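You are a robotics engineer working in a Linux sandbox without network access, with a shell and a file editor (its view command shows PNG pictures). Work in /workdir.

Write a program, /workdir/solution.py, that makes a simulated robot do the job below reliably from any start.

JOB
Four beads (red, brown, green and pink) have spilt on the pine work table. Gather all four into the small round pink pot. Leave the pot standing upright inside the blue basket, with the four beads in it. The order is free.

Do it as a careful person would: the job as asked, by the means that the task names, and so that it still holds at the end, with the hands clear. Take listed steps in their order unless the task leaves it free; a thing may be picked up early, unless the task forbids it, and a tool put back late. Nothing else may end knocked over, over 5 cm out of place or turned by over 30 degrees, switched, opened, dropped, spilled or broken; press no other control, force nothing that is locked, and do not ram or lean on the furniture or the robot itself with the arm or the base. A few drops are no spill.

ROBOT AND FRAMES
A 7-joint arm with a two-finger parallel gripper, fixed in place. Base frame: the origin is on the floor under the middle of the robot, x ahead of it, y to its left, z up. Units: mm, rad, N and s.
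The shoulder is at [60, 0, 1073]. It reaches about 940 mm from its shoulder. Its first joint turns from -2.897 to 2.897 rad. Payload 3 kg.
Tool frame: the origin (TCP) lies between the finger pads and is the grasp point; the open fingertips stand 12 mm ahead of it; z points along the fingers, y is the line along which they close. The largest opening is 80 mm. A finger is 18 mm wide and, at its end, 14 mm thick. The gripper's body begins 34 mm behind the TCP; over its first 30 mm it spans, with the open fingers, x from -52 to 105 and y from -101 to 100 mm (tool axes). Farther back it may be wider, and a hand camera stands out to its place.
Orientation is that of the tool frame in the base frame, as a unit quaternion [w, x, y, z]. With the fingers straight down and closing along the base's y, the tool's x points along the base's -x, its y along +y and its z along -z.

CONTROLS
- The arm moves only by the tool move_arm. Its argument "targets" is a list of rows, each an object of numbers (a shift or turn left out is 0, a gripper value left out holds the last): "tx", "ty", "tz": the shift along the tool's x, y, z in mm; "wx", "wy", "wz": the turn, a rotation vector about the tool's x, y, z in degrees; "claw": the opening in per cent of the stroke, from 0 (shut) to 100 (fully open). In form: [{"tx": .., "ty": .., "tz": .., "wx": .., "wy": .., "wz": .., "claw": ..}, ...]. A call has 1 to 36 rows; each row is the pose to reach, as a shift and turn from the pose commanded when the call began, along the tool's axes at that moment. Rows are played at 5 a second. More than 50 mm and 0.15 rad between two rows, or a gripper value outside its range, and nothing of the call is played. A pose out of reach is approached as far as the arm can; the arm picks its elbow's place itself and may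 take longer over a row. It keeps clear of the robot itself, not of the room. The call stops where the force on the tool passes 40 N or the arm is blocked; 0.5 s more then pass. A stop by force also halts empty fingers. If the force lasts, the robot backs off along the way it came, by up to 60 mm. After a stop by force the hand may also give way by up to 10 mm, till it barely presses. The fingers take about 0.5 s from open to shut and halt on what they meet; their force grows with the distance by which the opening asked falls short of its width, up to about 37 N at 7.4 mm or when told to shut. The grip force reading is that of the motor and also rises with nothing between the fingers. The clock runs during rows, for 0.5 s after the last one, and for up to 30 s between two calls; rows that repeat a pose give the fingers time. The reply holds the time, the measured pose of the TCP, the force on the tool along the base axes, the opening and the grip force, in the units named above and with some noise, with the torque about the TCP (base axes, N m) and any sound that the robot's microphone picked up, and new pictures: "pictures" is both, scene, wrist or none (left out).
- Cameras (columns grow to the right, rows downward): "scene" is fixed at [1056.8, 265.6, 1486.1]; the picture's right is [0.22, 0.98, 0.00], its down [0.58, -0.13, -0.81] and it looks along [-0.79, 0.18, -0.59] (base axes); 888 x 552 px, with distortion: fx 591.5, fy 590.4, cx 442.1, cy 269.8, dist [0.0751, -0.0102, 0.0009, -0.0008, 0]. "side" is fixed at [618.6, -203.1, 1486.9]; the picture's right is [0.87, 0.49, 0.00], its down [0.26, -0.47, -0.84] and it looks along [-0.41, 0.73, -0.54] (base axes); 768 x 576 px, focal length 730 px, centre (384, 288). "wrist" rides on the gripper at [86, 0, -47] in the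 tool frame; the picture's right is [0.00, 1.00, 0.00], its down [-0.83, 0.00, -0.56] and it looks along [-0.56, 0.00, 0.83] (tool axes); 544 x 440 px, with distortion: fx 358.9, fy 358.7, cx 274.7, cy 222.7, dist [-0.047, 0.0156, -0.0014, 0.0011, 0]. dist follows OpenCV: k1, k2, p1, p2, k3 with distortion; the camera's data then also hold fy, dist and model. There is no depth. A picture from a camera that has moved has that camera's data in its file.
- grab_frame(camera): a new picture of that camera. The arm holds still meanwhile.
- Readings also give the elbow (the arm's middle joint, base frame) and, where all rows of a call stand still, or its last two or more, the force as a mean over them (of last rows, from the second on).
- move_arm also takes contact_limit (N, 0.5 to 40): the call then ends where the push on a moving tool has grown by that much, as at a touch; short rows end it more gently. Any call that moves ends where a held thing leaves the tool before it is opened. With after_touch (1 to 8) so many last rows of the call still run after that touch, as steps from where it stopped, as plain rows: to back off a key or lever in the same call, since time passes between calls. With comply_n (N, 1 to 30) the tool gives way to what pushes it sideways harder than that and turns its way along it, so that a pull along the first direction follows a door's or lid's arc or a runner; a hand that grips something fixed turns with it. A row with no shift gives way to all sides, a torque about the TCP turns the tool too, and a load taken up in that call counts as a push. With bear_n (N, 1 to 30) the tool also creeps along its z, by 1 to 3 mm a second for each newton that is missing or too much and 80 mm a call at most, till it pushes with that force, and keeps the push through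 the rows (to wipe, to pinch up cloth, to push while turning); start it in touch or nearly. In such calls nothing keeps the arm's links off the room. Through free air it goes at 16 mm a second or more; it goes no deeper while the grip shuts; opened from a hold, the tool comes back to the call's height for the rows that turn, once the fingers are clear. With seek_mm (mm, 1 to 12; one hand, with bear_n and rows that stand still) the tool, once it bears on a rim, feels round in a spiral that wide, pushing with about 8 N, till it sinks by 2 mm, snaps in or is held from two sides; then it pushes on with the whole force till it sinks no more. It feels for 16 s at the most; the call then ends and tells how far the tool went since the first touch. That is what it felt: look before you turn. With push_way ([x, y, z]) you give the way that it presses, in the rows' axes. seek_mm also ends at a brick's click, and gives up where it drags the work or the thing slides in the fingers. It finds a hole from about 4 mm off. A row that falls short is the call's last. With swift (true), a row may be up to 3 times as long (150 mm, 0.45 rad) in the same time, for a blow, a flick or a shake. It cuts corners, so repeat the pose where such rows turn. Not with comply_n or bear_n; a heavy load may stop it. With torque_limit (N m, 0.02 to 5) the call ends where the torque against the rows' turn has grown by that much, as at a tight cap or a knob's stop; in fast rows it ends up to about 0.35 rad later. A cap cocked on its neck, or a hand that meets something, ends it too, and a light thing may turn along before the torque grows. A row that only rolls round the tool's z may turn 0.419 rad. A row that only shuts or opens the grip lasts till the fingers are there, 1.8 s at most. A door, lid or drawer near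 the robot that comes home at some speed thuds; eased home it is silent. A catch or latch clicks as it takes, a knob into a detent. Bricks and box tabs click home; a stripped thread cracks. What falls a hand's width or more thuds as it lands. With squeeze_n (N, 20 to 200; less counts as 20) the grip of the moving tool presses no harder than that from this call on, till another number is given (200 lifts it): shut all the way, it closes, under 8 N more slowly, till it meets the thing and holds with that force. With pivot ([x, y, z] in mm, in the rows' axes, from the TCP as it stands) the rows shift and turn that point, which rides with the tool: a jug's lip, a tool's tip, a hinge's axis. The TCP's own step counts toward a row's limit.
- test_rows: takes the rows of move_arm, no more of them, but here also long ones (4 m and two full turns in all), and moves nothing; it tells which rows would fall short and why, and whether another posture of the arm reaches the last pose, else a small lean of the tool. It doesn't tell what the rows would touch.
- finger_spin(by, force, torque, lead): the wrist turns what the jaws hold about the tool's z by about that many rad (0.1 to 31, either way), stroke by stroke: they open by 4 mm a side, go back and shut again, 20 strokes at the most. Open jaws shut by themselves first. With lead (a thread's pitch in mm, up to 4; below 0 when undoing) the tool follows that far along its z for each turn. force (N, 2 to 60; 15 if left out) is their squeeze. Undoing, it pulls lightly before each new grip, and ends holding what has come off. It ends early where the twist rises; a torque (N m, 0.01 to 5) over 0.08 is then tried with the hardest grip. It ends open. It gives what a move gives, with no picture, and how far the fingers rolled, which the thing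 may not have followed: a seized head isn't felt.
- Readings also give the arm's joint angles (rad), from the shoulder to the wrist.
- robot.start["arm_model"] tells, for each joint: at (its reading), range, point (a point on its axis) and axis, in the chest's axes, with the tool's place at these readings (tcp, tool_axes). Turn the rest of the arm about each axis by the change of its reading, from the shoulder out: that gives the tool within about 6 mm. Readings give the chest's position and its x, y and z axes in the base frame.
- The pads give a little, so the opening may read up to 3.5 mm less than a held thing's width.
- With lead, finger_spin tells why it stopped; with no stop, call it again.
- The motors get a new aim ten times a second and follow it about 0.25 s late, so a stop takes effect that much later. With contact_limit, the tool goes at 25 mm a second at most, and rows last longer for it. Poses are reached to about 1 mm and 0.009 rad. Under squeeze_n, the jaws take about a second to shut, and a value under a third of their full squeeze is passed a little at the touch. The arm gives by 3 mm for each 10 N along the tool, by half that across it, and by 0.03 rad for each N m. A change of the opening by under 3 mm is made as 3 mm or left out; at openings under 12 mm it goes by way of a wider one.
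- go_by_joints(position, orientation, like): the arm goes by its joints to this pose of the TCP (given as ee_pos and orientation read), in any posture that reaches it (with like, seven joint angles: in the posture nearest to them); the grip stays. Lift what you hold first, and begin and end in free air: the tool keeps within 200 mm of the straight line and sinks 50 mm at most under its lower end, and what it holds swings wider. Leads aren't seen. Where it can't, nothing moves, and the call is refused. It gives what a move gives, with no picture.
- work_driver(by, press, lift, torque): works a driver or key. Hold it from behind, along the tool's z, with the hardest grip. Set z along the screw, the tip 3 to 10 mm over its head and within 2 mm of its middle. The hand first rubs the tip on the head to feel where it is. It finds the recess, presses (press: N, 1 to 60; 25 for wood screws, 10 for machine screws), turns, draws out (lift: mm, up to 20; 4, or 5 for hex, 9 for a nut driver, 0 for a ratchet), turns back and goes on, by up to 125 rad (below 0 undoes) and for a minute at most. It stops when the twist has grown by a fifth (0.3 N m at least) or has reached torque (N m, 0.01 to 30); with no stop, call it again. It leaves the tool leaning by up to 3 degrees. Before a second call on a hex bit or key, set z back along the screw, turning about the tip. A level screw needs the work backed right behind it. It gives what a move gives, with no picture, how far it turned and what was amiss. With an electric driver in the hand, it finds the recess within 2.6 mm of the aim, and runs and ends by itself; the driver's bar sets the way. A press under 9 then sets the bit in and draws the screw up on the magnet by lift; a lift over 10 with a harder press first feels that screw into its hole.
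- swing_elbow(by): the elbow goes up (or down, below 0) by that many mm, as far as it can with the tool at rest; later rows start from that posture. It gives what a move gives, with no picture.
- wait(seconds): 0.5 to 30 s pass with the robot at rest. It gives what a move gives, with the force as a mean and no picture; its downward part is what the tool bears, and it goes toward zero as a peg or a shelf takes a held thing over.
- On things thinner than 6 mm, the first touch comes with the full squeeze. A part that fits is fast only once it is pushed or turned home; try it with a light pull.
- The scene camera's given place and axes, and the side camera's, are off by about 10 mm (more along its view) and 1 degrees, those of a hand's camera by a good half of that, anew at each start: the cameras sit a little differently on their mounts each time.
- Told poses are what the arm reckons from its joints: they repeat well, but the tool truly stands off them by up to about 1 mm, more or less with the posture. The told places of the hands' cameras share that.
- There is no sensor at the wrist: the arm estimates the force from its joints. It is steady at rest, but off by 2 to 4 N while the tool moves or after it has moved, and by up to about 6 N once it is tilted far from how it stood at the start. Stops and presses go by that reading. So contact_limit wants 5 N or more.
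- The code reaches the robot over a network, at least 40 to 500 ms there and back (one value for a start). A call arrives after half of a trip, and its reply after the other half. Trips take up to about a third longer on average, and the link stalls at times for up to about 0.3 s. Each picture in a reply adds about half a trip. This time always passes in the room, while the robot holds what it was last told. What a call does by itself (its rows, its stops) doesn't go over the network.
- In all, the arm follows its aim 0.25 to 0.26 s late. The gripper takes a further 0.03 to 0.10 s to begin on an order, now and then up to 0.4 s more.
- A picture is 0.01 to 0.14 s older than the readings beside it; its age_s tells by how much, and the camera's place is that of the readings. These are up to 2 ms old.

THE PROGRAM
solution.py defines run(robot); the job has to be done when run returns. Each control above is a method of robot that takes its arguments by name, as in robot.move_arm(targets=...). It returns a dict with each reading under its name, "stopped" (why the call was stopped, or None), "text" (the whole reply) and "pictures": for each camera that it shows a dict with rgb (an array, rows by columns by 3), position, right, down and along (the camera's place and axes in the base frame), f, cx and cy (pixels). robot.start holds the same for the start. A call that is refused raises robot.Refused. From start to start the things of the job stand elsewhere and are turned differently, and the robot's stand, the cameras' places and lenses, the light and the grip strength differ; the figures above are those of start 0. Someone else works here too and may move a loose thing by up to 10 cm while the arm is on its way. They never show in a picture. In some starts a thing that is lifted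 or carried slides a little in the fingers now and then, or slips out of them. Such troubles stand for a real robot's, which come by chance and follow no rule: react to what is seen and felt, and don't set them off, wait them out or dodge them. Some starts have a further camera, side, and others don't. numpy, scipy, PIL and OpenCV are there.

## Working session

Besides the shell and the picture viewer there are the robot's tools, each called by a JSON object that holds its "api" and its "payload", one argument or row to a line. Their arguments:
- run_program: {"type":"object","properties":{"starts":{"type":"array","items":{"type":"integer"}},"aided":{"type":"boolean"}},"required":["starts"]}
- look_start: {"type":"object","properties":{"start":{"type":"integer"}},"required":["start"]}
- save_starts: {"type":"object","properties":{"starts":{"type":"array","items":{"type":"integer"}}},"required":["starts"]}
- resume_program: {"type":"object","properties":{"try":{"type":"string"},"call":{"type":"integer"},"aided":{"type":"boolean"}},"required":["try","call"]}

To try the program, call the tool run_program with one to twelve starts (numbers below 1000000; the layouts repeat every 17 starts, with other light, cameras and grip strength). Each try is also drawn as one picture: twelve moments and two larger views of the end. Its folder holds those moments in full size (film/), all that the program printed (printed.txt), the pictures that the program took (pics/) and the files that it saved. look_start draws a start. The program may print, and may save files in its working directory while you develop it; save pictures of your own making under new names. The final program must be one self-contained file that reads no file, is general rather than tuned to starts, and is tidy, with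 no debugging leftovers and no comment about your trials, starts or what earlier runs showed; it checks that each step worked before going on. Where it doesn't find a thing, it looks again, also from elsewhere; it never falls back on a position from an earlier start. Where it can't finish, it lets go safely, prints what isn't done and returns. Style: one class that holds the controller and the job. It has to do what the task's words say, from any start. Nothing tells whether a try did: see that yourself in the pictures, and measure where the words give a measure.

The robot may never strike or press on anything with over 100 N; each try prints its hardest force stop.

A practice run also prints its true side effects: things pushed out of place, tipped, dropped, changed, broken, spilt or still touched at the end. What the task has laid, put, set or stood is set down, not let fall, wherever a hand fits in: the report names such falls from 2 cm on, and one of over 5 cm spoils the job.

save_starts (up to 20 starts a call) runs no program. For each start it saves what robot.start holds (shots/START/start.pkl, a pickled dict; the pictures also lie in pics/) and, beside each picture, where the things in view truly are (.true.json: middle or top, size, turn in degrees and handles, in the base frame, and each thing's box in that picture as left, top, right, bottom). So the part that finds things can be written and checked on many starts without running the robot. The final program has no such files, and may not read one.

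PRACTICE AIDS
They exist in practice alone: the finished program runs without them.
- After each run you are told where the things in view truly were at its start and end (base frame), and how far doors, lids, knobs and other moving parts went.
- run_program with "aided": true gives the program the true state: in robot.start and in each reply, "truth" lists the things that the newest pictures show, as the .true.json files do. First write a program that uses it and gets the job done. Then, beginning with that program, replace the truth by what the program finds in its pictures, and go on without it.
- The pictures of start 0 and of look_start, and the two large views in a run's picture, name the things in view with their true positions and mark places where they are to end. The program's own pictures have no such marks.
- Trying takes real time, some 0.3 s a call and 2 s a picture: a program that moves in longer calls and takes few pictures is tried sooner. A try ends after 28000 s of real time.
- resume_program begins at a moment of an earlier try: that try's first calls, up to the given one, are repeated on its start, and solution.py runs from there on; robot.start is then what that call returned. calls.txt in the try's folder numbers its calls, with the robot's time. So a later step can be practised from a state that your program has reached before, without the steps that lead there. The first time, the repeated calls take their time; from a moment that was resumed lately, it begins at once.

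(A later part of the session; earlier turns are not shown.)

```bash
cd /workdir; ls; wc -l dev/job.py; sed -n 1,420p dev/job.py
```

```text
dev
mk.sh
pics
runs
shots
solution.py
start0
summ.py
1102 dev/job.py
"""Gather four spilt beads into the pink pot and stand the pot in the blue basket.

Lengths are in mm and angles in degrees. A tool pose is (x, y, z, yaw, roll, pitch): with no roll
and pitch the fingers point down; roll leans them along the closing line, pitch raises the camera.
A thing's place is (x, y, z of its foot, yaw). A step that fails raises RuntimeError.
"""
from itertools import product

import cv2
import numpy as np
from scipy.optimize import least_squares
from scipy.spatial.transform import Rotation

# Colours as (log red/green, log blue/green) less those of the pine; shadows hardly change them.
PALETTE = {
    "pine": (0.0, 0.0), "grey": (-0.15, 0.28), "pale blue": (-0.33, 0.42), "orange": (0.5, -0.65),
    "ochre": (0.05, -0.55), "pot": (0.09, 0.36), "basket": (-0.55, 0.52), "red": (1.0, 0.33),
    "brown": (0.32, -0.16), "green": (-0.53, -0.98), "pink": (0.18, 0.21),
}
LABEL = {name: index for index, name in enumerate(PALETTE)}
BEADS = ("red", "brown", "green", "pink")
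BEAD_RADIUS, BEAD_HEIGHT = 9.5, 16.0

# Vessels: a rim with rounded corners, and walls that draw in by `taper` toward the foot.
VESSELS = {
    "pot": dict(half=(43.0, 43.0), corner=43.0, height=40.0, taper=3.5, wall=3.2, floor=4.0),
    "basket": dict(half=(102.0, 138.0), corner=53.0, height=105.0, taper=20.0, wall=8.0, floor=4.0),
}

USUAL_TABLE_HEIGHT = 750.0       # a first guess; the height is measured
CELL, MAP_CELLS = 3.0, 740       # the map of the table, centred on the shoulder
LEVELS = np.arange(1.0, 116.0, 6.0)
UPPER_ARM, FOREARM, FOREARM_SKEW = 326.6, 392.8, 12.1
WRIST_BACK, WRIST_ASIDE, WRIST_REACH, WRIST_BEND = 207.0, 88.0, 710.0, 27.0
TWIST_RANGE = (-190.0, 100.0)    # the hand's turn against the arm that the last joint allows
CAMERA_PLACE, CAMERA_AXIS = np.array([86.0, 0.0, -47.0]), np.array([-0.562, 0.0, 0.827])
FULL_OPENING, BEAD_OPENING, RELEASE_OPENING, POT_OPENING, BASKET_OPENING = 80.0, 30.0, 22.5, 14.0, 30.0
POT_PITCH = 20.0                 # keeps the camera over the basket's rim
MARGINS = (0.0, 1.5, 3.0, 5.0, 8.0, 12.0, 16.0)
UP = np.array([0.0, 0.0, 1.0, 0.0, 0.0, 0.0])


def wrap(angle, low=-180.0, turn=360.0):
    return (angle - low) % turn + low


def heading(angle):
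    return np.stack([np.cos(np.radians(angle)), np.sin(np.radians(angle))], -1)


def spin(xy, angle):
    """Points of the plane, turned about its origin."""
    cos, sin = heading(angle)
    return np.asarray(xy) @ np.array([[cos, sin], [-sin, cos]])


def tool_axes(poses):
    return Rotation.from_euler("ZXY", np.asarray(poses)[..., 3:] + (0, 0, 180), degrees=True).as_matrix()


def to_base(poses, points):
    """Points that ride with the tool, in the base frame, for one pose or many."""
    return points @ np.swapaxes(tool_axes(poses), -1, -2) + np.asarray(poses)[..., None, :3]


def box_points(low, high, step):
    """Points on the faces of a box."""
    ticks = [np.linspace(a, b, int(np.ceil((b - a) / step)) + 1) for a, b in zip(low, high)]
    points = np.array(list(product(*ticks)))
    return points[((points == low) | (points == high)).any(1)]


def finger_points(opening):
    """Points on the two fingers, which bend outward behind their pads."""
    points = box_points((-9, 0, -34), (9, 14.5, 12), 4.0)
    points[:, 1] += opening / 2 + np.interp(points[:, 2], (-21, -6), (11, 0))
    return np.array([points, points * (1, -1, 1)])


BODY = np.vstack([
    box_points((-20, -102, -64), (20, 102, -34), 7.0), box_points((-20, -102, -135), (20, 102, -64), 14.0),
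    box_points((-52, -17, -82), (-28, 17, -44), 8.0), box_points((75, -14, -85), (112, 14, -48), 9.0),
    box_points((30, -6, -98), (75, 6, -70), 12.0), box_points((-46, -46, -200), (46, 46, -105), 23.0),
])
BEAD_SHAPE = np.vstack([np.column_stack([radius * heading(np.arange(0, 360, 20)), np.full(18, height)])
                        for radius, height in ((5, 0), (8.6, 4), (9.5, 8), (8.6, 12), (5, 16))])


def hand_points(*openings):
    return np.vstack([BODY] + [finger_points(opening).reshape(-1, 3) for opening in openings])


def shape_points(name, place):
    """Points whose convex hull is a bead or a vessel standing at a place."""
    points = BEAD_SHAPE
    if name in VESSELS:
        vessel, ways = VESSELS[name], heading(np.arange(2.5, 360, 5))
        rim = np.sign(ways) * (np.array(vessel["half"]) - vessel["corner"]) + vessel["corner"] * ways
        points = np.vstack([np.column_stack([rim, np.full(len(rim), vessel["height"])]),
                            np.column_stack([rim - vessel["taper"] * ways, np.zeros(len(rim))])])
    return np.column_stack([spin(points[:, :2], place[3]), points[:, 2]]) + place[:3]


def rim_distance(name, place, xy):
    """How far points lie outside a vessel's rim, seen from above (below 0 inside it)."""
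    vessel = VESSELS[name]
    over = np.abs(spin(xy - place[:2], -place[3])) - vessel["half"] + vessel["corner"]
    return np.linalg.norm(np.maximum(over, 0), axis=-1) + np.minimum(over.max(-1), 0) - vessel["corner"]


def vessel_skyline(name, place, xy, margin):
    """How low a point may come down at xy and still keep the margin from a vessel's wall."""
    vessel, outside = VESSELS[name], rim_distance(name, place, xy)
    inside = -outside - vessel["wall"] - margin
    wall = np.maximum(vessel["height"] * (1 - inside / vessel["taper"]), vessel["floor"])
    top = place[2] + np.where(inside < 0, vessel["height"] + margin, wall)
    return np.where(outside > margin, -np.inf, top)


def wall_slope(name):
    return np.degrees(np.arctan2(VESSELS[name]["taper"], VESSELS[name]["height"]))


def disc(radius):
    return cv2.getStructuringElement(cv2.MORPH_ELLIPSE, (2 * radius + 1, 2 * radius + 1))


def filled(shape, outline):
    """A mask of the convex hull of some pixels."""
    mask = np.zeros(shape, np.uint8)
    corners = np.round(np.clip(outline, -4000, 4000) * 16).astype(np.int32)
    return cv2.fillConvexPoly(mask, cv2.convexHull(corners), 1, shift=4) > 0


def blobs(mask, least_area):
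    """The outlines of a mask's patches, without specks and thin fringes."""
    mask = cv2.morphologyEx(mask.astype(np.uint8), cv2.MORPH_OPEN, disc(2))
    outlines, _ = cv2.findContours(mask, cv2.RETR_EXTERNAL, cv2.CHAIN_APPROX_NONE)
    return [outline[:, 0] for outline in outlines if cv2.contourArea(outline) >= least_area]


def pine_colour(tones):
    """The colour of the table in some pictures: the yellowest large cluster of bright pixels."""
    pixels = np.vstack([tone[::4, ::4].reshape(-1, 3) for tone in tones])
    pixels = pixels[pixels[:, 2] > np.percentile(pixels[:, 2], 30)]
    warmth = pixels[:, 0] - pixels[:, 1]
    low, high = np.percentile(warmth, (85, 95))
    colour = np.median(pixels[(warmth >= low) & (warmth <= high)], 0)
    for _ in range(5):
        colour = np.median(pixels[np.linalg.norm(pixels[:, :2] - colour[:2], axis=1) < 0.07], 0)
    return colour


def classify(tone, pine):
    """The palette's nearest colour for each pixel, or -1 where none is near."""
    colours = np.array(list(PALETTE.values()), np.float32)
    gaps = np.linalg.norm(tone[..., None, :2] - pine[:2] - colours, axis=-1)
    nearest = gaps.argmin(-1)
    return np.where(gaps.min(-1) < 0.15 + 0.3 * np.linalg.norm(colours, axis=1)[nearest], nearest, -1)


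class BeadJob:
    """The controller: what it knows of the table, how it moves the arm, and the job itself."""

    def __init__(self, robot):
        self.robot = robot
        start = robot.start
        self.shoulder = start["chest position"] + np.array(start["arm_model"]["point"][0]) @ start["chest axes"]
        self.read(start)
        self.mount = np.zeros(6)         # the hand camera's true place and turn against the told ones
        self.table_z = USUAL_TABLE_HEIGHT
        self.pine = None                 # the table's colour in the hand camera
        self.fixed_pine = {}             # and in each fixed camera
        self.views = []                  # the hand camera's views from high up
        self.view = None                 # its latest view
        ticks = (np.arange(MAP_CELLS) - MAP_CELLS / 2) * CELL
        self.cells = np.stack(np.meshgrid(ticks, ticks), -1) + self.shoulder[:2]
        self.table_corners = None        # the cells (column, row) at the corners of the table's outline
        self.edge_room = None            # each cell's distance from the table's edge, below 0 off it
        self.open_air = None             # the cells on and off the table's edge where nothing stands
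        self.solid = np.ones((len(LEVELS), MAP_CELLS, MAP_CELLS), bool)
        self.skylines = {}               # the height of the clutter for each margin, until the map changes
        self.places = {}                 # where the beads, the pot and the basket were last seen
        self.potted = set()
        self.pot_shifted = False         # whether the beads may lie otherwise in the pot than was seen
        self.basket_home = None
        self.held = None                 # the held thing's name
        self.load = None                 # its points in the tool frame
        self.taken_at = None             # the pose at which it was taken
        self.failed = []                 # poses at which a grip or a descent failed

    # ---------------------------------------------------------------- moving

    def read(self, reply):
        w, x, y, z = reply["orientation"]
        yaw, roll, pitch = Rotation.from_quat([x, y, z, w]).as_euler("ZXY", degrees=True)
        self.pose = np.array([*reply["ee_pos"], yaw, roll, wrap(pitch - 180)])
        self.width = reply["gripper_width"]

    def polar(self, poses):
        """Poses as (radius, azimuth, z, twist, roll, pitch) about the shoulder."""
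        out = np.array(poses, float)
        away = out[..., :2] - self.shoulder[:2]
        out[..., 0] = np.linalg.norm(away, axis=-1)
        out[..., 1] = np.degrees(np.arctan2(away[..., 1], away[..., 0]))
        out[..., 3] = wrap(out[..., 1] - out[..., 3], -225.0)
        return out

    def cartesian(self, polar):
        out = np.array(polar, float)
        out[..., 3] = out[..., 1] - out[..., 3]
        out[..., :2] = self.shoulder[:2] + out[..., :1] * heading(out[..., 1])
        return out

    def wrist(self, poses):
        """The way from the shoulder to the wrist joint: along the fingers, and across them."""
        along = tool_axes(poses)[..., 2]
        away = np.asarray(poses)[..., :3] - WRIST_BACK * along - self.shoulder
        axial = (away * along).sum(-1)
        return axial, np.sqrt((away ** 2).sum(-1) - axial ** 2) - WRIST_ASIDE

    def stretch(self, poses):
        return np.hypot(*self.wrist(poses))

    def bend(self, poses):
        """How far the hand is bent back against the forearm."""
        axial, across = self.wrist(poses)
        span = np.hypot(axial, across)
        corner = np.arccos(np.clip((FOREARM ** 2 + span ** 2 - UPPER_ARM ** 2) / (2 * FOREARM * span), -1, 1))
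        return np.degrees(corner - np.arctan2(across, axial)) + FOREARM_SKEW

    def reachable(self, poses):
        twist = self.polar(poses)[..., 3]
        return ((self.stretch(poses) <= WRIST_REACH) & (self.bend(poses) <= WRIST_BEND)
                & (twist >= TWIST_RANGE[0]) & (twist <= TWIST_RANGE[1]))

    def drawn_in(self, poses):
        """The poses, each moved toward the shoulder as far as it takes to reach it."""
        polar = self.polar(poses)
        for _ in range(6):
            polar[..., 0] -= np.maximum(self.stretch(self.cartesian(polar)) - WRIST_REACH, 0)
        return self.cartesian(polar)

    def rows(self, poses):
        """Poses as shifts and turns of the tool from where it stands."""
        axes, rows, last = tool_axes(self.pose), [], np.zeros(3)
        for pose in poses:
            turn = Rotation.from_matrix(axes.T @ tool_axes(pose)).as_rotvec(degrees=True)
            if np.linalg.norm(turn - last) > 180:
                turn *= 1 - 360 / np.linalg.norm(turn)
            values = [*((pose[:3] - self.pose[:3]) @ axes), *turn]
            rows.append({key: float(value) for key, value in zip(("tx", "ty", "tz", "wx", "wy", "wz"), values)})
            last = turn
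        return rows

    def play(self, waypoints, step, turn=7.0, **options):
        """Go straight from waypoint to waypoint; tells whether nothing stopped the arm."""
        poses = [self.pose]
        for waypoint in waypoints:
            last = poses[-1]
            change = np.concatenate([waypoint[:3] - last[:3], wrap(waypoint[3:] - last[3:])])
            count = int(max(np.linalg.norm(change[:3]) / step, np.abs(change[3:]).sum() / turn)) + 1
            poses += [last + change * (k + 1) / count for k in range(count)]
        poses = poses[1:] + poses[-1:]
        for batch in np.array_split(poses, (len(poses) + 23) // 24):
            reply = self.robot.move_arm(targets=self.rows(batch), **options)
            self.read(reply)
            if self.held and self.width < 1.0:
                name, self.held = self.held, None
                self.places[name] = np.array([*self.pose[:2], self.table_z, self.places[name][3]])
                raise RuntimeError(f"the {self.title(name)} slipped out of the fingers")
            if reply["stopped"] or np.linalg.norm(self.pose[:3] - batch[-1][:3]) > 8:
                return False
        return True

    def grip(self, opening):
        self.read(self.robot.move_arm(targets=[{"claw": 100 * opening / FULL_OPENING}] * 3))

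    def arc(self, goal, count=None):
        """Poses from here to the goal on a curve round the shoulder."""
        start, end = self.polar(self.pose), self.polar(goal)
        change = np.abs(end - start)
        length = np.hypot(change[0], np.radians(change[1]) * max(start[0], end[0]))
        count = count or int(max(length / 18, (change[1] + change[3:].sum()) / 6)) + 2
        return self.drawn_in(self.cartesian(np.linspace(start, end, count)))

    def travel(self, goal):
        """Go to a pose over whatever stands on the way. A load is carried slowly and low."""
        path, points = self.arc(goal), hand_points(self.width)
        if self.held:
            points = np.vstack([points, self.load])
            margin = 18.0 if self.held == "pot" else 7.0
            floor = self.lowest(path, points, margin, over_table=14.0)
        else:
            floor = np.maximum(self.lowest(path, points, 25.0, over_table=35.0), path[:, 2])
        apart = np.abs(np.arange(len(path))[:, None] - np.arange(len(path)))
        path[:, 2] = (floor - 25.0 * np.maximum(apart - 1, 0)).max(1)
        path = self.drawn_in(path)
        if self.held:
            arrived = self.play([path[0], *path, path[-1], goal], 20.0)
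        else:
            arrived = self.play([path[0], *path[:-1:2], path[-1], path[-1], goal], 45.0)
        if not arrived:
            self.failed.append(goal)
            raise RuntimeError("the arm did not get to where it was sent")

    def descend(self, goal, slow):
        """Come down to a pose, feeling for a touch, and creep over the last `slow` mm."""
        goal = np.array(goal)
        return (self.play([goal + max(self.pose[2] - goal[2], slow) * UP, goal + slow * UP], 5.0, contact_limit=8)
                and self.play([goal], 1.2, contact_limit=8))

    def rise(self, by):
        if not self.play([self.drawn_in(self.pose + by * UP)], 12.0):
            raise RuntimeError("the hand could not rise")

    def choose(self, poses, scores):
        """The best of the poses that the arm can come down to from above."""
        scores = np.where(self.reachable(poses), scores, -np.inf)
        scores -= 0.004 * np.abs(self.polar(poses)[:, 3] - self.polar(self.pose)[3])
        for bad in self.failed:
            near = np.linalg.norm(poses[:, :2] - bad[:2], axis=1) < 12
            scores -= 8.0 * (near & (np.abs(wrap(poses[:, 3] - bad[3])) < 25))
        for _ in range(15):
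            best = scores.argmax()
            if scores[best] == -np.inf:
                break
            path = [*self.arc(poses[best] + 60 * UP, 24)[1:], poses[best]]
            if "would fall short" not in self.robot.test_rows(targets=self.rows(path))["text"]:
                return best
            scores[np.abs(wrap(poses[:, 3:] - poses[best, 3:])).max(1) < 8] = -np.inf
        raise RuntimeError("no pose in reach fits")

    # ---------------------------------------------------------------- cameras

    def hand_parts(self):
        """Convex sets of points for what hides part of the hand camera's picture."""
        fingers = finger_points(self.width)
        fingers = fingers[:, np.argsort(fingers[0, :, 2])]
        parts = [part for finger in fingers for part in np.array_split(finger, 6)]
        if self.held:
            parts += [self.load, box_points((-9, -10, -34), (9, 10, 12), 50.0)]
        return [to_base(self.pose, part) for part in parts]

    def make_view(self, picture, on_hand):
        light = np.log(cv2.GaussianBlur(picture["rgb"].astype(np.float32), (0, 0), 1.0) + 4)
        return dict(
            tone=np.dstack([light[..., 0] - light[..., 1], light[..., 2] - light[..., 1], light.mean(-1)]),
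            position=np.array(picture["position"]),
            axes=np.column_stack([picture["right"], picture["down"], picture["along"]]),
            lens=np.array([[picture["f"], 0, picture["cx"]],
                           [0, picture.get("fy", picture["f"]), picture["cy"]], [0, 0, 1]]),
            dist=np.array(picture.get("dist", np.zeros(5)), float),
            hand=self.hand_parts() if on_hand else [])

    def camera(self, view):
        if not view["hand"]:
            return view["position"], view["axes"]
        turn = Rotation.from_rotvec(self.mount[3:], degrees=True).as_matrix()
        return view["position"] + view["axes"] @ self.mount[:3], view["axes"] @ turn

    def project(self, view, points):
        """The pixels at which points show; far outside the picture for those behind the camera."""
        position, axes = self.camera(view)
        local = (np.asarray(points) - position) @ axes
        flat = local[..., :2] / np.maximum(local[..., 2:], 1.0)
        x, y = flat[..., 0], flat[..., 1]
        k1, k2, p1, p2, k3 = view["dist"]
        square = np.minimum(x * x + y * y, 2.0)
        gain = 1 + square * (k1 + square * (k2 + square * k3))
        skew = 2 * np.clip(p1 * y + p2 * x, -0.02, 0.02)
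        bent = flat * (gain + skew)[..., None] + square[..., None] * (p2, p1)
        return bent * np.diag(view["lens"])[:2] + view["lens"][:2, 2]

    def locate(self, view, pixel, z):
        """The point at a height that shows at a pixel."""
        position, axes = self.camera(view)
        flat = cv2.undistortPoints(np.array([[pixel]], float), view["lens"], view["dist"])[0, 0]
        ray = axes @ (*flat, 1.0)
        return position + ray * (z - position[2]) / min(ray[2], -0.05)

    def label(self, view, pine):
        """Add to a view its pixels' colours, and which of them neither the hand nor the border hides."""
        shape = view["tone"].shape[:2]
        hidden = np.ones(shape, np.uint8)
        hidden[3:-3, 3:-3] = 0
        hand = np.zeros(shape, np.uint8)
        for part in view["hand"]:
            hand |= filled(shape, self.project(view, part))
        view["open"] = (hidden | cv2.dilate(hand, disc(12))) == 0
        view["labels"] = classify(view["tone"], pine)
        view["bare"] = (view["labels"] == LABEL["pine"]) & (view["tone"][..., 2] > pine[2] - 1.6) & view["open"]
        view["clean"] = view["bare"] & (np.linalg.norm(view["tone"][..., :2] - pine[:2], axis=-1) < 0.085)
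        return view

    def sample(self, view, mask, xy, z):
        """A mask's values where the points at xy and height z show; False outside the picture."""
        pixels = np.rint(self.project(view, np.column_stack([xy, np.full(len(xy), z)])))
        column, row = np.clip(pixels, 0, np.array(mask.shape[::-1]) - 1).astype(int).T
        return (mask & view["open"])[row, column]

    def shoot(self):
        return self.make_view(self.robot.grab_frame(camera="wrist")["pictures"]["wrist"], True)

    def aim(self, target, distance, twists=range(-180, 91, 30), pitch=30.0):
        """Point the hand camera at a spot, turning the hand no more than the arm's reach asks for."""
        azimuth = self.polar([*target[:2], 0, 0, 0, 0])[1]
        poses = np.array([[0, 0, 0, azimuth - twist, 0, pitch - less] for twist in twists for less in (0, 15)], float)
        poses[:, :3] = (*target[:2], self.table_z) - tool_axes(poses) @ (CAMERA_PLACE + distance * CAMERA_AXIS)
        if self.pine is not None:
            poses[:, 2] = np.maximum(poses[:, 2], self.lowest(poses, hand_points(self.width), 25.0))
        near = self.drawn_in(poses)
        cost = np.linalg.norm((near - poses)[:, :2], axis=1) + 1000.0 * (self.bend(near) > WRIST_BEND)
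        cost += 0.1 * np.abs(self.polar(near)[:, 3] - self.polar(self.pose)[3]) + 5.0 * (pitch - poses[:, 5])
        for bad in self.failed:
            cost += 50.0 * (np.linalg.norm(near[:, :3] - bad[:3], axis=1) < 15)
        self.travel(near[cost.argmin()])

    # ---------------------------------------------------------------- finding things
```

```bash
cd /workdir; sed -n 420,780p dev/job.py
```

```text
    @staticmethod
    def title(name):
        return f"{name} bead" if name in BEADS else name

    def within(self, vessel, xy):
        return vessel in self.places and rim_distance(vessel, self.places[vessel], np.asarray(xy[:2])) < -10

    def ground(self, name, xy):
        """The height of what a thing at xy stands on."""
        below = {"basket": (), "pot": ("basket",)}.get(name, ("basket", "pot"))
        return self.table_z + sum(VESSELS[vessel]["floor"] for vessel in below if self.within(vessel, xy))

    def match(self, view, outline, name, place):
        """How well a patch covers a thing's silhouette, and how much of that silhouette is in view."""
        pixels = self.project(view, shape_points(name, place))
        model = filled(view["open"].shape, pixels) & view["open"]
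        patch = cv2.fillPoly(np.zeros(model.shape, np.uint8), [outline], 1).astype(bool) & view["open"]
        if name in VESSELS:
            patch |= model & filled(model.shape, outline)
        whole = cv2.contourArea(cv2.convexHull(pixels.astype(np.float32)))
        return (model & patch).sum() / max((model | patch).sum(), 1), min(model.sum() / max(whole, 1), 1.0)

    def spot_bead(self, view, name, outline):
        centre = cv2.moments(outline)
        pixel = np.array([centre["m10"], centre["m01"]]) / centre["m00"]
        z = self.ground(name, self.locate(view, pixel, self.table_z + BEAD_HEIGHT / 2))
        place = np.array([*self.locate(view, pixel, z + BEAD_HEIGHT / 2)[:2], z, 0.0])
        return place, *self.match(view, outline, name, place)

    def spot_vessel(self, view, name, outline):
        """Fit the silhouette of the pot or the basket to a patch's outline."""
        hull = filled(view["open"].shape, outline)
        border = view["open"] & (cv2.erode(hull.astype(np.uint8), disc(4)) == 0)
        edge = outline[border[outline[:, 1], outline[:, 0]]]
        edge = edge[::len(edge) // 120 + 1].astype(float)
        guess = self.locate(view, outline.mean(0), self.table_z + 0.6 * VESSELS[name]["height"])
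        z, ways = self.ground(name, guess), heading(np.arange(0, 360, 3)).T
        if len(edge) < 20:
            return np.array([*guess[:2], z, 0.0]), 0.0, 0.0

        def place_of(x):
            return np.array([x[0], x[1], z, x[2] if name == "basket" else 0.0])

        def gaps(x):
            return (edge @ ways - (self.project(view, shape_points(name, place_of(x))) @ ways).max(0)).max(1)

        starts = [(*guess[:2], yaw) for yaw in (0, 60, 120)] if name == "basket" else [guess[:2]]
        rough = min((least_squares(gaps, x, loss="soft_l1", f_scale=3.0, max_nfev=25) for x in starts),
                    key=lambda fit: fit.cost)
        place = place_of(least_squares(gaps, rough.x, loss="cauchy", f_scale=1.5, max_nfev=25).x)
        return place, *self.match(view, outline, name, place)

    def sightings(self, view, name):
        """Where a view may show a thing on the table: (place, match, share in view), best first."""
        mask = view["labels"] == LABEL[name]
        if name in BEADS:
            gleams = np.isin(view["labels"], (-1, LABEL["pink"], LABEL["grey"]))
            outlines = blobs(mask & view["open"], 25)
            outlines += [outline for outline in blobs((mask | gleams) & view["open"], 25)
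                         if mask[filled(mask.shape, outline)].mean() > 0.5]
            found = [self.spot_bead(view, name, outline) for outline in outlines]
        else:
            if name == "pot":
                mask |= view["labels"] == LABEL["pink"]
            outlines = blobs(mask, 800 if name == "pot" else 6000)
            found = [self.spot_vessel(view, name, outline) for outline in outlines]
        best = []
        for seen in sorted(found, key=lambda seen: -seen[1]):
            if (self.on_map(self.edge_room, seen[0][:2]) > (-150 if name == "basket" else -45)
                    and all(np.linalg.norm(seen[0][:2] - other[0][:2]) > 12 for other in best)):
                best.append(seen)
        return best

    def notice(self, view, name, sought):
        """Note the place of a thing if a view shows it well; of a vessel that is sought, a part will do."""
        least_match, least_share = (0.62, 0.9) if name in BEADS else (0.85, 0.4 if sought else 0.8)
        for place, match, share in self.sightings(view, name):
            known = self.places.get(name)
            far = known is not None and np.linalg.norm(place[:2] - known[:2]) > 130
            if match >= least_match + 0.1 * far and share >= least_share:
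                self.settle(name, place)
                return True
        return False

    def settle(self, name, place):
        """Take a place as a thing's own, and that spot out of the map of the clutter."""
        if name == "pot" and "pot" in self.places:
            shift = place - self.places["pot"]
            self.pot_shifted |= np.linalg.norm(shift[:2]) > 5
            for bead in self.potted:
                self.places[bead] = self.places[bead] + shift
        self.places[name] = place
        if name == "basket":
            foot = rim_distance(name, place, self.cells) < -VESSELS[name]["taper"] - 15
            self.set_table(np.vstack([self.table_corners, np.argwhere(foot)[:, ::-1]]))
        self.skylines.clear()
        if name in VESSELS:
            self.solid[0, rim_distance(name, place, self.cells) < 7] = False
        else:
            self.solid[0, np.linalg.norm(self.cells - place[:2], axis=-1) < BEAD_RADIUS + 7] = False

    def observe(self, name):
        """Take a picture from here and bring the map up to date; tells whether it shows the thing."""
        self.view = self.label(self.shoot(), self.pine)
        self.carve(self.view)
        for other in (*VESSELS, *BEADS):
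            if other not in (name, self.held, *self.potted):
                self.notice(self.view, other, False)
        return self.notice(self.view, name, True)

    def find(self, name):
        """Look closely at a thing; if it has gone, look from farther off, then all over the table."""
        close = 400.0 if name == "basket" else 225.0
        for attempt in range(2):
            for distance in (close, close + 130) if name in self.places else ():
                self.aim(self.places[name], distance)
                if self.observe(name) and (distance == close or name == "basket" or self.confirm(name, close)):
                    return
            self.places.pop(name, None)
            for target, distance, twist, pitch in self.survey_plan(attempt + 1):
                self.aim(target, distance, (twist,), pitch)
                if self.observe(name) and self.confirm(name, close):
                    return
        self.places.pop(name, None)
        raise RuntimeError(f"the {self.title(name)} is nowhere to be seen")

    def confirm(self, name, distance):
        self.aim(self.places[name], distance)
        return self.observe(name)

    def inspect_pot(self):
        """Look into the pot and note which beads lie in it, and where."""
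        self.find("pot")
        seen = self.beads_in_pot(self.view)
        if self.potted - set(seen):
            twist = self.polar(self.pose)[3]
            self.aim(self.places["pot"], 250.0, (twist - 70 if twist > -100 else twist + 70,), 22.0)
            if self.observe("pot"):
                seen = {**seen, **self.beads_in_pot(self.view)}
        self.places.update(seen)
        self.potted, self.pot_shifted = set(seen), False

    def beads_in_pot(self, view):
        """The beads that a view shows in the pot, whose floor tells the tint of the light in there."""
        pot = self.places["pot"]
        floor = np.column_stack([pot[:2] + 33 * heading(np.arange(0, 360, 15)), np.full(24, pot[2] + 4)])
        pixels = view["tone"][filled(view["open"].shape, self.project(view, floor)) & view["open"], :2]
        pixels = pixels[np.linalg.norm(pixels - self.pine[:2] - PALETTE["pot"], axis=1) < 0.3]
        tint = np.median(pixels, 0) - PALETTE["pot"] if len(pixels) > 50 else self.pine[:2]
        inside = dict(view, labels=classify(view["tone"], tint))
        seen = {}
        for bead in BEADS:
            for place, match, _ in self.sightings(inside, bead):
                if match > 0.4 and np.linalg.norm(place[:2] - pot[:2]) < 31:
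                    seen.setdefault(bead, place)
        return seen

    # ---------------------------------------------------------------- the survey and the map

    def on_map(self, grid, xy):
        index = np.clip(np.rint((xy - self.cells[0, 0]) / CELL), 0, MAP_CELLS - 1).astype(int)
        return grid[index[..., 1], index[..., 0]]

    def outline_table(self, views):
        """The table top: the hull of the largest patch that is pine in all the views that show it."""
        xy = self.cells.reshape(-1, 2)
        shown = sum(self.sample(view, view["open"], xy, self.table_z).astype(int) for view in views)
        pine = sum(self.sample(view, view["clean"], xy, self.table_z).astype(int) for view in views)
        mask = ((pine > 0) & (pine >= 0.7 * shown)).astype(np.uint8).reshape(MAP_CELLS, MAP_CELLS)
        patches = blobs(cv2.morphologyEx(mask, cv2.MORPH_OPEN, disc(6)), 2000)
        if not patches:
            raise RuntimeError("the table is nowhere to be seen")
        self.set_table(max(patches, key=cv2.contourArea))

    def set_table(self, cells):
        """Take the hull of some cells (column, row) as the table top."""
        self.table_corners = cv2.convexHull(cells.astype(np.int32))[:, 0]
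        top = filled(self.solid[0].shape, self.table_corners).astype(np.uint8)
        self.edge_room = CELL * (cv2.distanceTransform(top, cv2.DIST_L2, 5)
                                 - cv2.distanceTransform(1 - top, cv2.DIST_L2, 5))
        stand = MAP_CELLS / 2 + 300 / CELL * heading(np.arange(0, 360, 30))
        in_front = filled(top.shape, np.vstack([self.table_corners, stand]))
        self.open_air = (self.edge_room < 15) & (in_front | (self.edge_room > -75))
        self.skylines.clear()

    def survey_plan(self, round_):
        """Views (target, distance, twist, pitch) of all the table in reach, other ones each round."""
        away = self.cells[self.edge_room > 0] - self.shoulder[:2]
        radii, azimuths = np.linalg.norm(away, axis=1), np.degrees(np.arctan2(away[:, 1], away[:, 0]))
        plan = []
        for radius, distance, twists, pitches in ((430, 380, (60, -40, -130), (30, 15, 35)),
                                                  (770, 420, (-180, -110, 0), (35, 25, 8))):
            ring = azimuths[np.abs(radii - radius) < 120]
            if len(ring) == 0:
                continue
            low, high = np.percentile(ring, (1, 99))
            count = int(np.radians(high - low) * radius / 330) + 1 + round_ // 2
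            spots = [low + (high - low) * (k + 0.5) / count for k in range(count)]
            if plan:
                spots.reverse()
            plan += [(self.shoulder[:2] + radius * heading(azimuth), distance,
                      twists[(k + round_) % 3], pitches[(k + round_) % 3]) for k, azimuth in enumerate(spots)]
        return plan

    def shoot_from(self, plan):
        for target, distance, twist, pitch in plan:
            try:
                self.aim(target, distance, (twist,), pitch)
            except RuntimeError as trouble:
                print(f"Looking from here instead: {trouble}.")
            self.views.append(self.shoot())

    def survey(self):
        """Look over the table, measure its height and the hand camera's mount, and map what is on it."""
        fixed = {camera: self.make_view(picture, False)
                 for camera, picture in self.robot.start["pictures"].items() if camera != "wrist"}
        self.fixed_pine = {camera: pine_colour([view["tone"]]) for camera, view in fixed.items()}
        self.outline_table([self.label(view, self.fixed_pine[camera]) for camera, view in fixed.items()])
        self.grip(FULL_OPENING)
        for round_ in range(3):
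            self.shoot_from(self.survey_plan(round_))
            pine = pine_colour([view["tone"] for view in self.views])
            self.outline_table([self.label(view, pine) for view in self.views])
            self.calibrate()
            if len(self.places) == len(BEADS) + 1:
                break
        if "pot" not in self.places:
            raise RuntimeError("the pot is nowhere to be seen")
        middle = np.mean([place[:2] for place in self.places.values()] + [self.places["pot"][:2]] * 3, 0)
        self.shoot_from([(middle, 300, twist, pitch) for twist, pitch in ((-170, 5), (-80, 45), (10, 20), (80, 0))])
        for _ in range(2):
            for view in self.views:
                self.label(view, pine)
            self.calibrate()
        self.outline_table(self.views)
        self.pine = pine
        for view in self.views:
            self.carve(view)
        for name, place in list(self.places.items()):
            self.settle(name, place)
        baskets = [seen for view in self.views for seen in self.sightings(view, "basket") if seen[1] > 0.8]
        if baskets:
            self.places["basket"] = max(baskets, key=lambda seen: seen[1] * seen[2])[0]

    def calibrate(self):
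        """Fit the camera's mount, the table's height and the things' places to all their sightings."""
        tracks = {}
        for name in ("pot", *BEADS):
            height = VESSELS["pot"]["height"] * 0.7 if name == "pot" else BEAD_HEIGHT / 2
            seen = [(view, place, match) for view in self.views for place, match, share in self.sightings(view, name)
                    if match > (0.8 if name == "pot" else 0.62) and share > 0.9]
            groups = [[one for one in seen if np.linalg.norm(one[1][:2] - place[:2]) < 30] for _, place, _ in seen]
            if groups:
                group = max(groups, key=lambda members: sum(match - 0.55 for _, _, match in members))
                tracks[name] = (height, np.median([place[:2] for _, place, _ in group], 0),
                                [(view, self.project(view, place[:3] + (0, 0, height))) for view, place, _ in group])

        def errors(x):
            self.mount = x[:6]
            pixels = [self.project(view, (*xy, x[6] + height)) - pixel
                      for (height, _, track), xy in zip(tracks.values(), x[7:].reshape(-1, 2))
                      for view, pixel in track]
            return np.concatenate([x[:3] / 20, x[3:6] / 2, [(x[6] - USUAL_TABLE_HEIGHT) / 100], *pixels])

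        x = np.concatenate([self.mount, [self.table_z], *[xy for _, xy, _ in tracks.values()]])
        for loss, scale in (("soft_l1", 1.5), ("cauchy", 0.8)):
            x = least_squares(errors, x, loss=loss, f_scale=scale).x
        self.mount, self.table_z = x[:6], x[6]
        self.places = {name: np.array([*xy, self.table_z, 0.0]) for name, xy in zip(tracks, x[7:].reshape(-1, 2))}

    def carve(self, view):
        """Clear from the map all the space through which a view shows the bare table."""
        self.skylines.clear()
        rows, columns = np.nonzero(self.solid[0] & (self.edge_room > -150))
        for level, height in enumerate(LEVELS):
            free = self.sample(view, view["bare"], self.cells[rows, columns], self.table_z + height)
            self.solid[level, rows[free], columns[free]] = False
            if level == 0:
                rows, columns = rows[~free], columns[~free]

    def clutter(self, margin):
        """The height of all but the job's things over the table, grown by a margin; -inf on bare pine."""
        if margin not in self.skylines:
            heights = (self.solid * (LEVELS + 3).astype(np.uint8)[:, None, None]).max(0)
            heights[~self.solid[0] | self.open_air] = 0
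            heights = cv2.dilate(cv2.morphologyEx(heights, cv2.MORPH_OPEN, disc(1)), disc(round(margin / CELL)))
            self.skylines[margin] = np.where(heights > 0, heights + min(margin, 8.0), -np.inf)
        return self.table_z + self.skylines[margin]

    def skyline(self, xy, margin, without=()):
        """How low a point may come down at xy and keep the margin from everything on the table."""
        top = self.on_map(self.clutter(margin), xy)
        for name, place in self.places.items():
            if name in (self.held, *without) or (self.held == "pot" and name in self.potted):
                continue
            if name in VESSELS:
                top = np.maximum(top, vessel_skyline(name, place, xy, margin))
            else:
                reach = 30.0 if name in self.potted and self.pot_shifted else BEAD_RADIUS + margin
                near = np.linalg.norm(xy - place[:2], axis=-1) < reach
                top = np.where(near, np.maximum(top, place[2] + BEAD_HEIGHT + 0.6 * margin), top)
        return top

    def lowest(self, poses, points, margin, over_table=0.0, without=()):
        """For each pose, the lowest z of the tool at which its points keep clear."""
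        placed = to_base(poses, points)
        top = np.maximum(self.skyline(placed[..., :2], margin, without), self.table_z + over_table)
        return poses[:, 2] + (top - placed[..., 2]).max(-1)

    def room(self, poses, points, without=()):
        """The widest margin that each pose keeps; below 0, a measure of how deep it collides."""
        room = np.minimum(poses[:, 2] - self.lowest(poses, points, 0.0, without=without), 0) / 5
        for last, margin in zip(MARGINS, MARGINS[1:]):
            left = np.flatnonzero(room == last)
            if len(left):
                room[left[self.lowest(poses[left], points, margin, without=without) <= poses[left, 2]]] = margin
        return room

    # ---------------------------------------------------------------- the beads

    def plan_bead_grip(self, bead):
        """A pose with the bead between the pads, near their lowest corner, just over the table."""
        place, poses = self.places[bead], []
        for yaw, pitch in product(range(0, 360, 15), (-25, -12, 0, 12, 22, 32, 42)):
            pose = np.array([0, 0, 0, yaw, 0, pitch], float)
            aside = np.interp(pitch, (-42, -25, 0, 25, 42), (5, 4.5, 0, -4.5, -5))
            sin, cos = np.sin(np.radians(abs(pitch))), np.cos(np.radians(pitch))
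            depth = (BEAD_HEIGHT / 2 - 2.0 - (9 - abs(aside)) * sin) / cos
            pose[:3] = place[:3] + (0, 0, BEAD_HEIGHT / 2) - tool_axes(pose) @ (aside, 0, 12 - depth)
            poses.append(pose)
        poses = np.array(poses)
        poses = poses[self.reachable(poses) & (to_base(poses, BODY)[..., 2].min(1) > self.table_z + 10)]
        if len(poses) == 0:
            raise RuntimeError(f"the {bead} bead is out of reach")
        room = self.room(poses, hand_points(BEAD_OPENING, 2 * BEAD_RADIUS), (bead,))
        fingers = to_base(poses, np.array([[0, 30.0, 0], [0, -30.0, 0]]))[..., :2]
        over_edge = np.clip(15 - self.on_map(self.edge_room, fingers).min(1), 0, 40)
        return poses[self.choose(poses, np.minimum(room, 12) - 0.12 * np.abs(poses[:, 5]) - 0.08 * over_edge)]

    def pick_bead(self, bead):
        self.find(bead)
        if self.within("pot", self.places[bead]):
            return
        for _ in range(3):
            planned, pose = self.places[bead], self.plan_bead_grip(bead)
            self.grip(BEAD_OPENING)
            self.travel(pose + 42 * UP)
            if not self.observe(bead):
                self.failed.append(pose)
                raise RuntimeError(f"the {bead} bead is not under the hand")
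            shift = self.places[bead][:2] - planned[:2]
            if np.linalg.norm(shift) < 4:
                break
        else:
            raise RuntimeError(f"the {bead} bead does not lie still")
        pose[:2] += shift
        if not self.descend(pose, 4.0) and self.pose[2] > pose[2] + 3.5:
            self.failed.append(pose)
            raise RuntimeError(f"the hand met something on its way down to the {bead} bead")
        self.take(bead, (12.0, 21.0))
```

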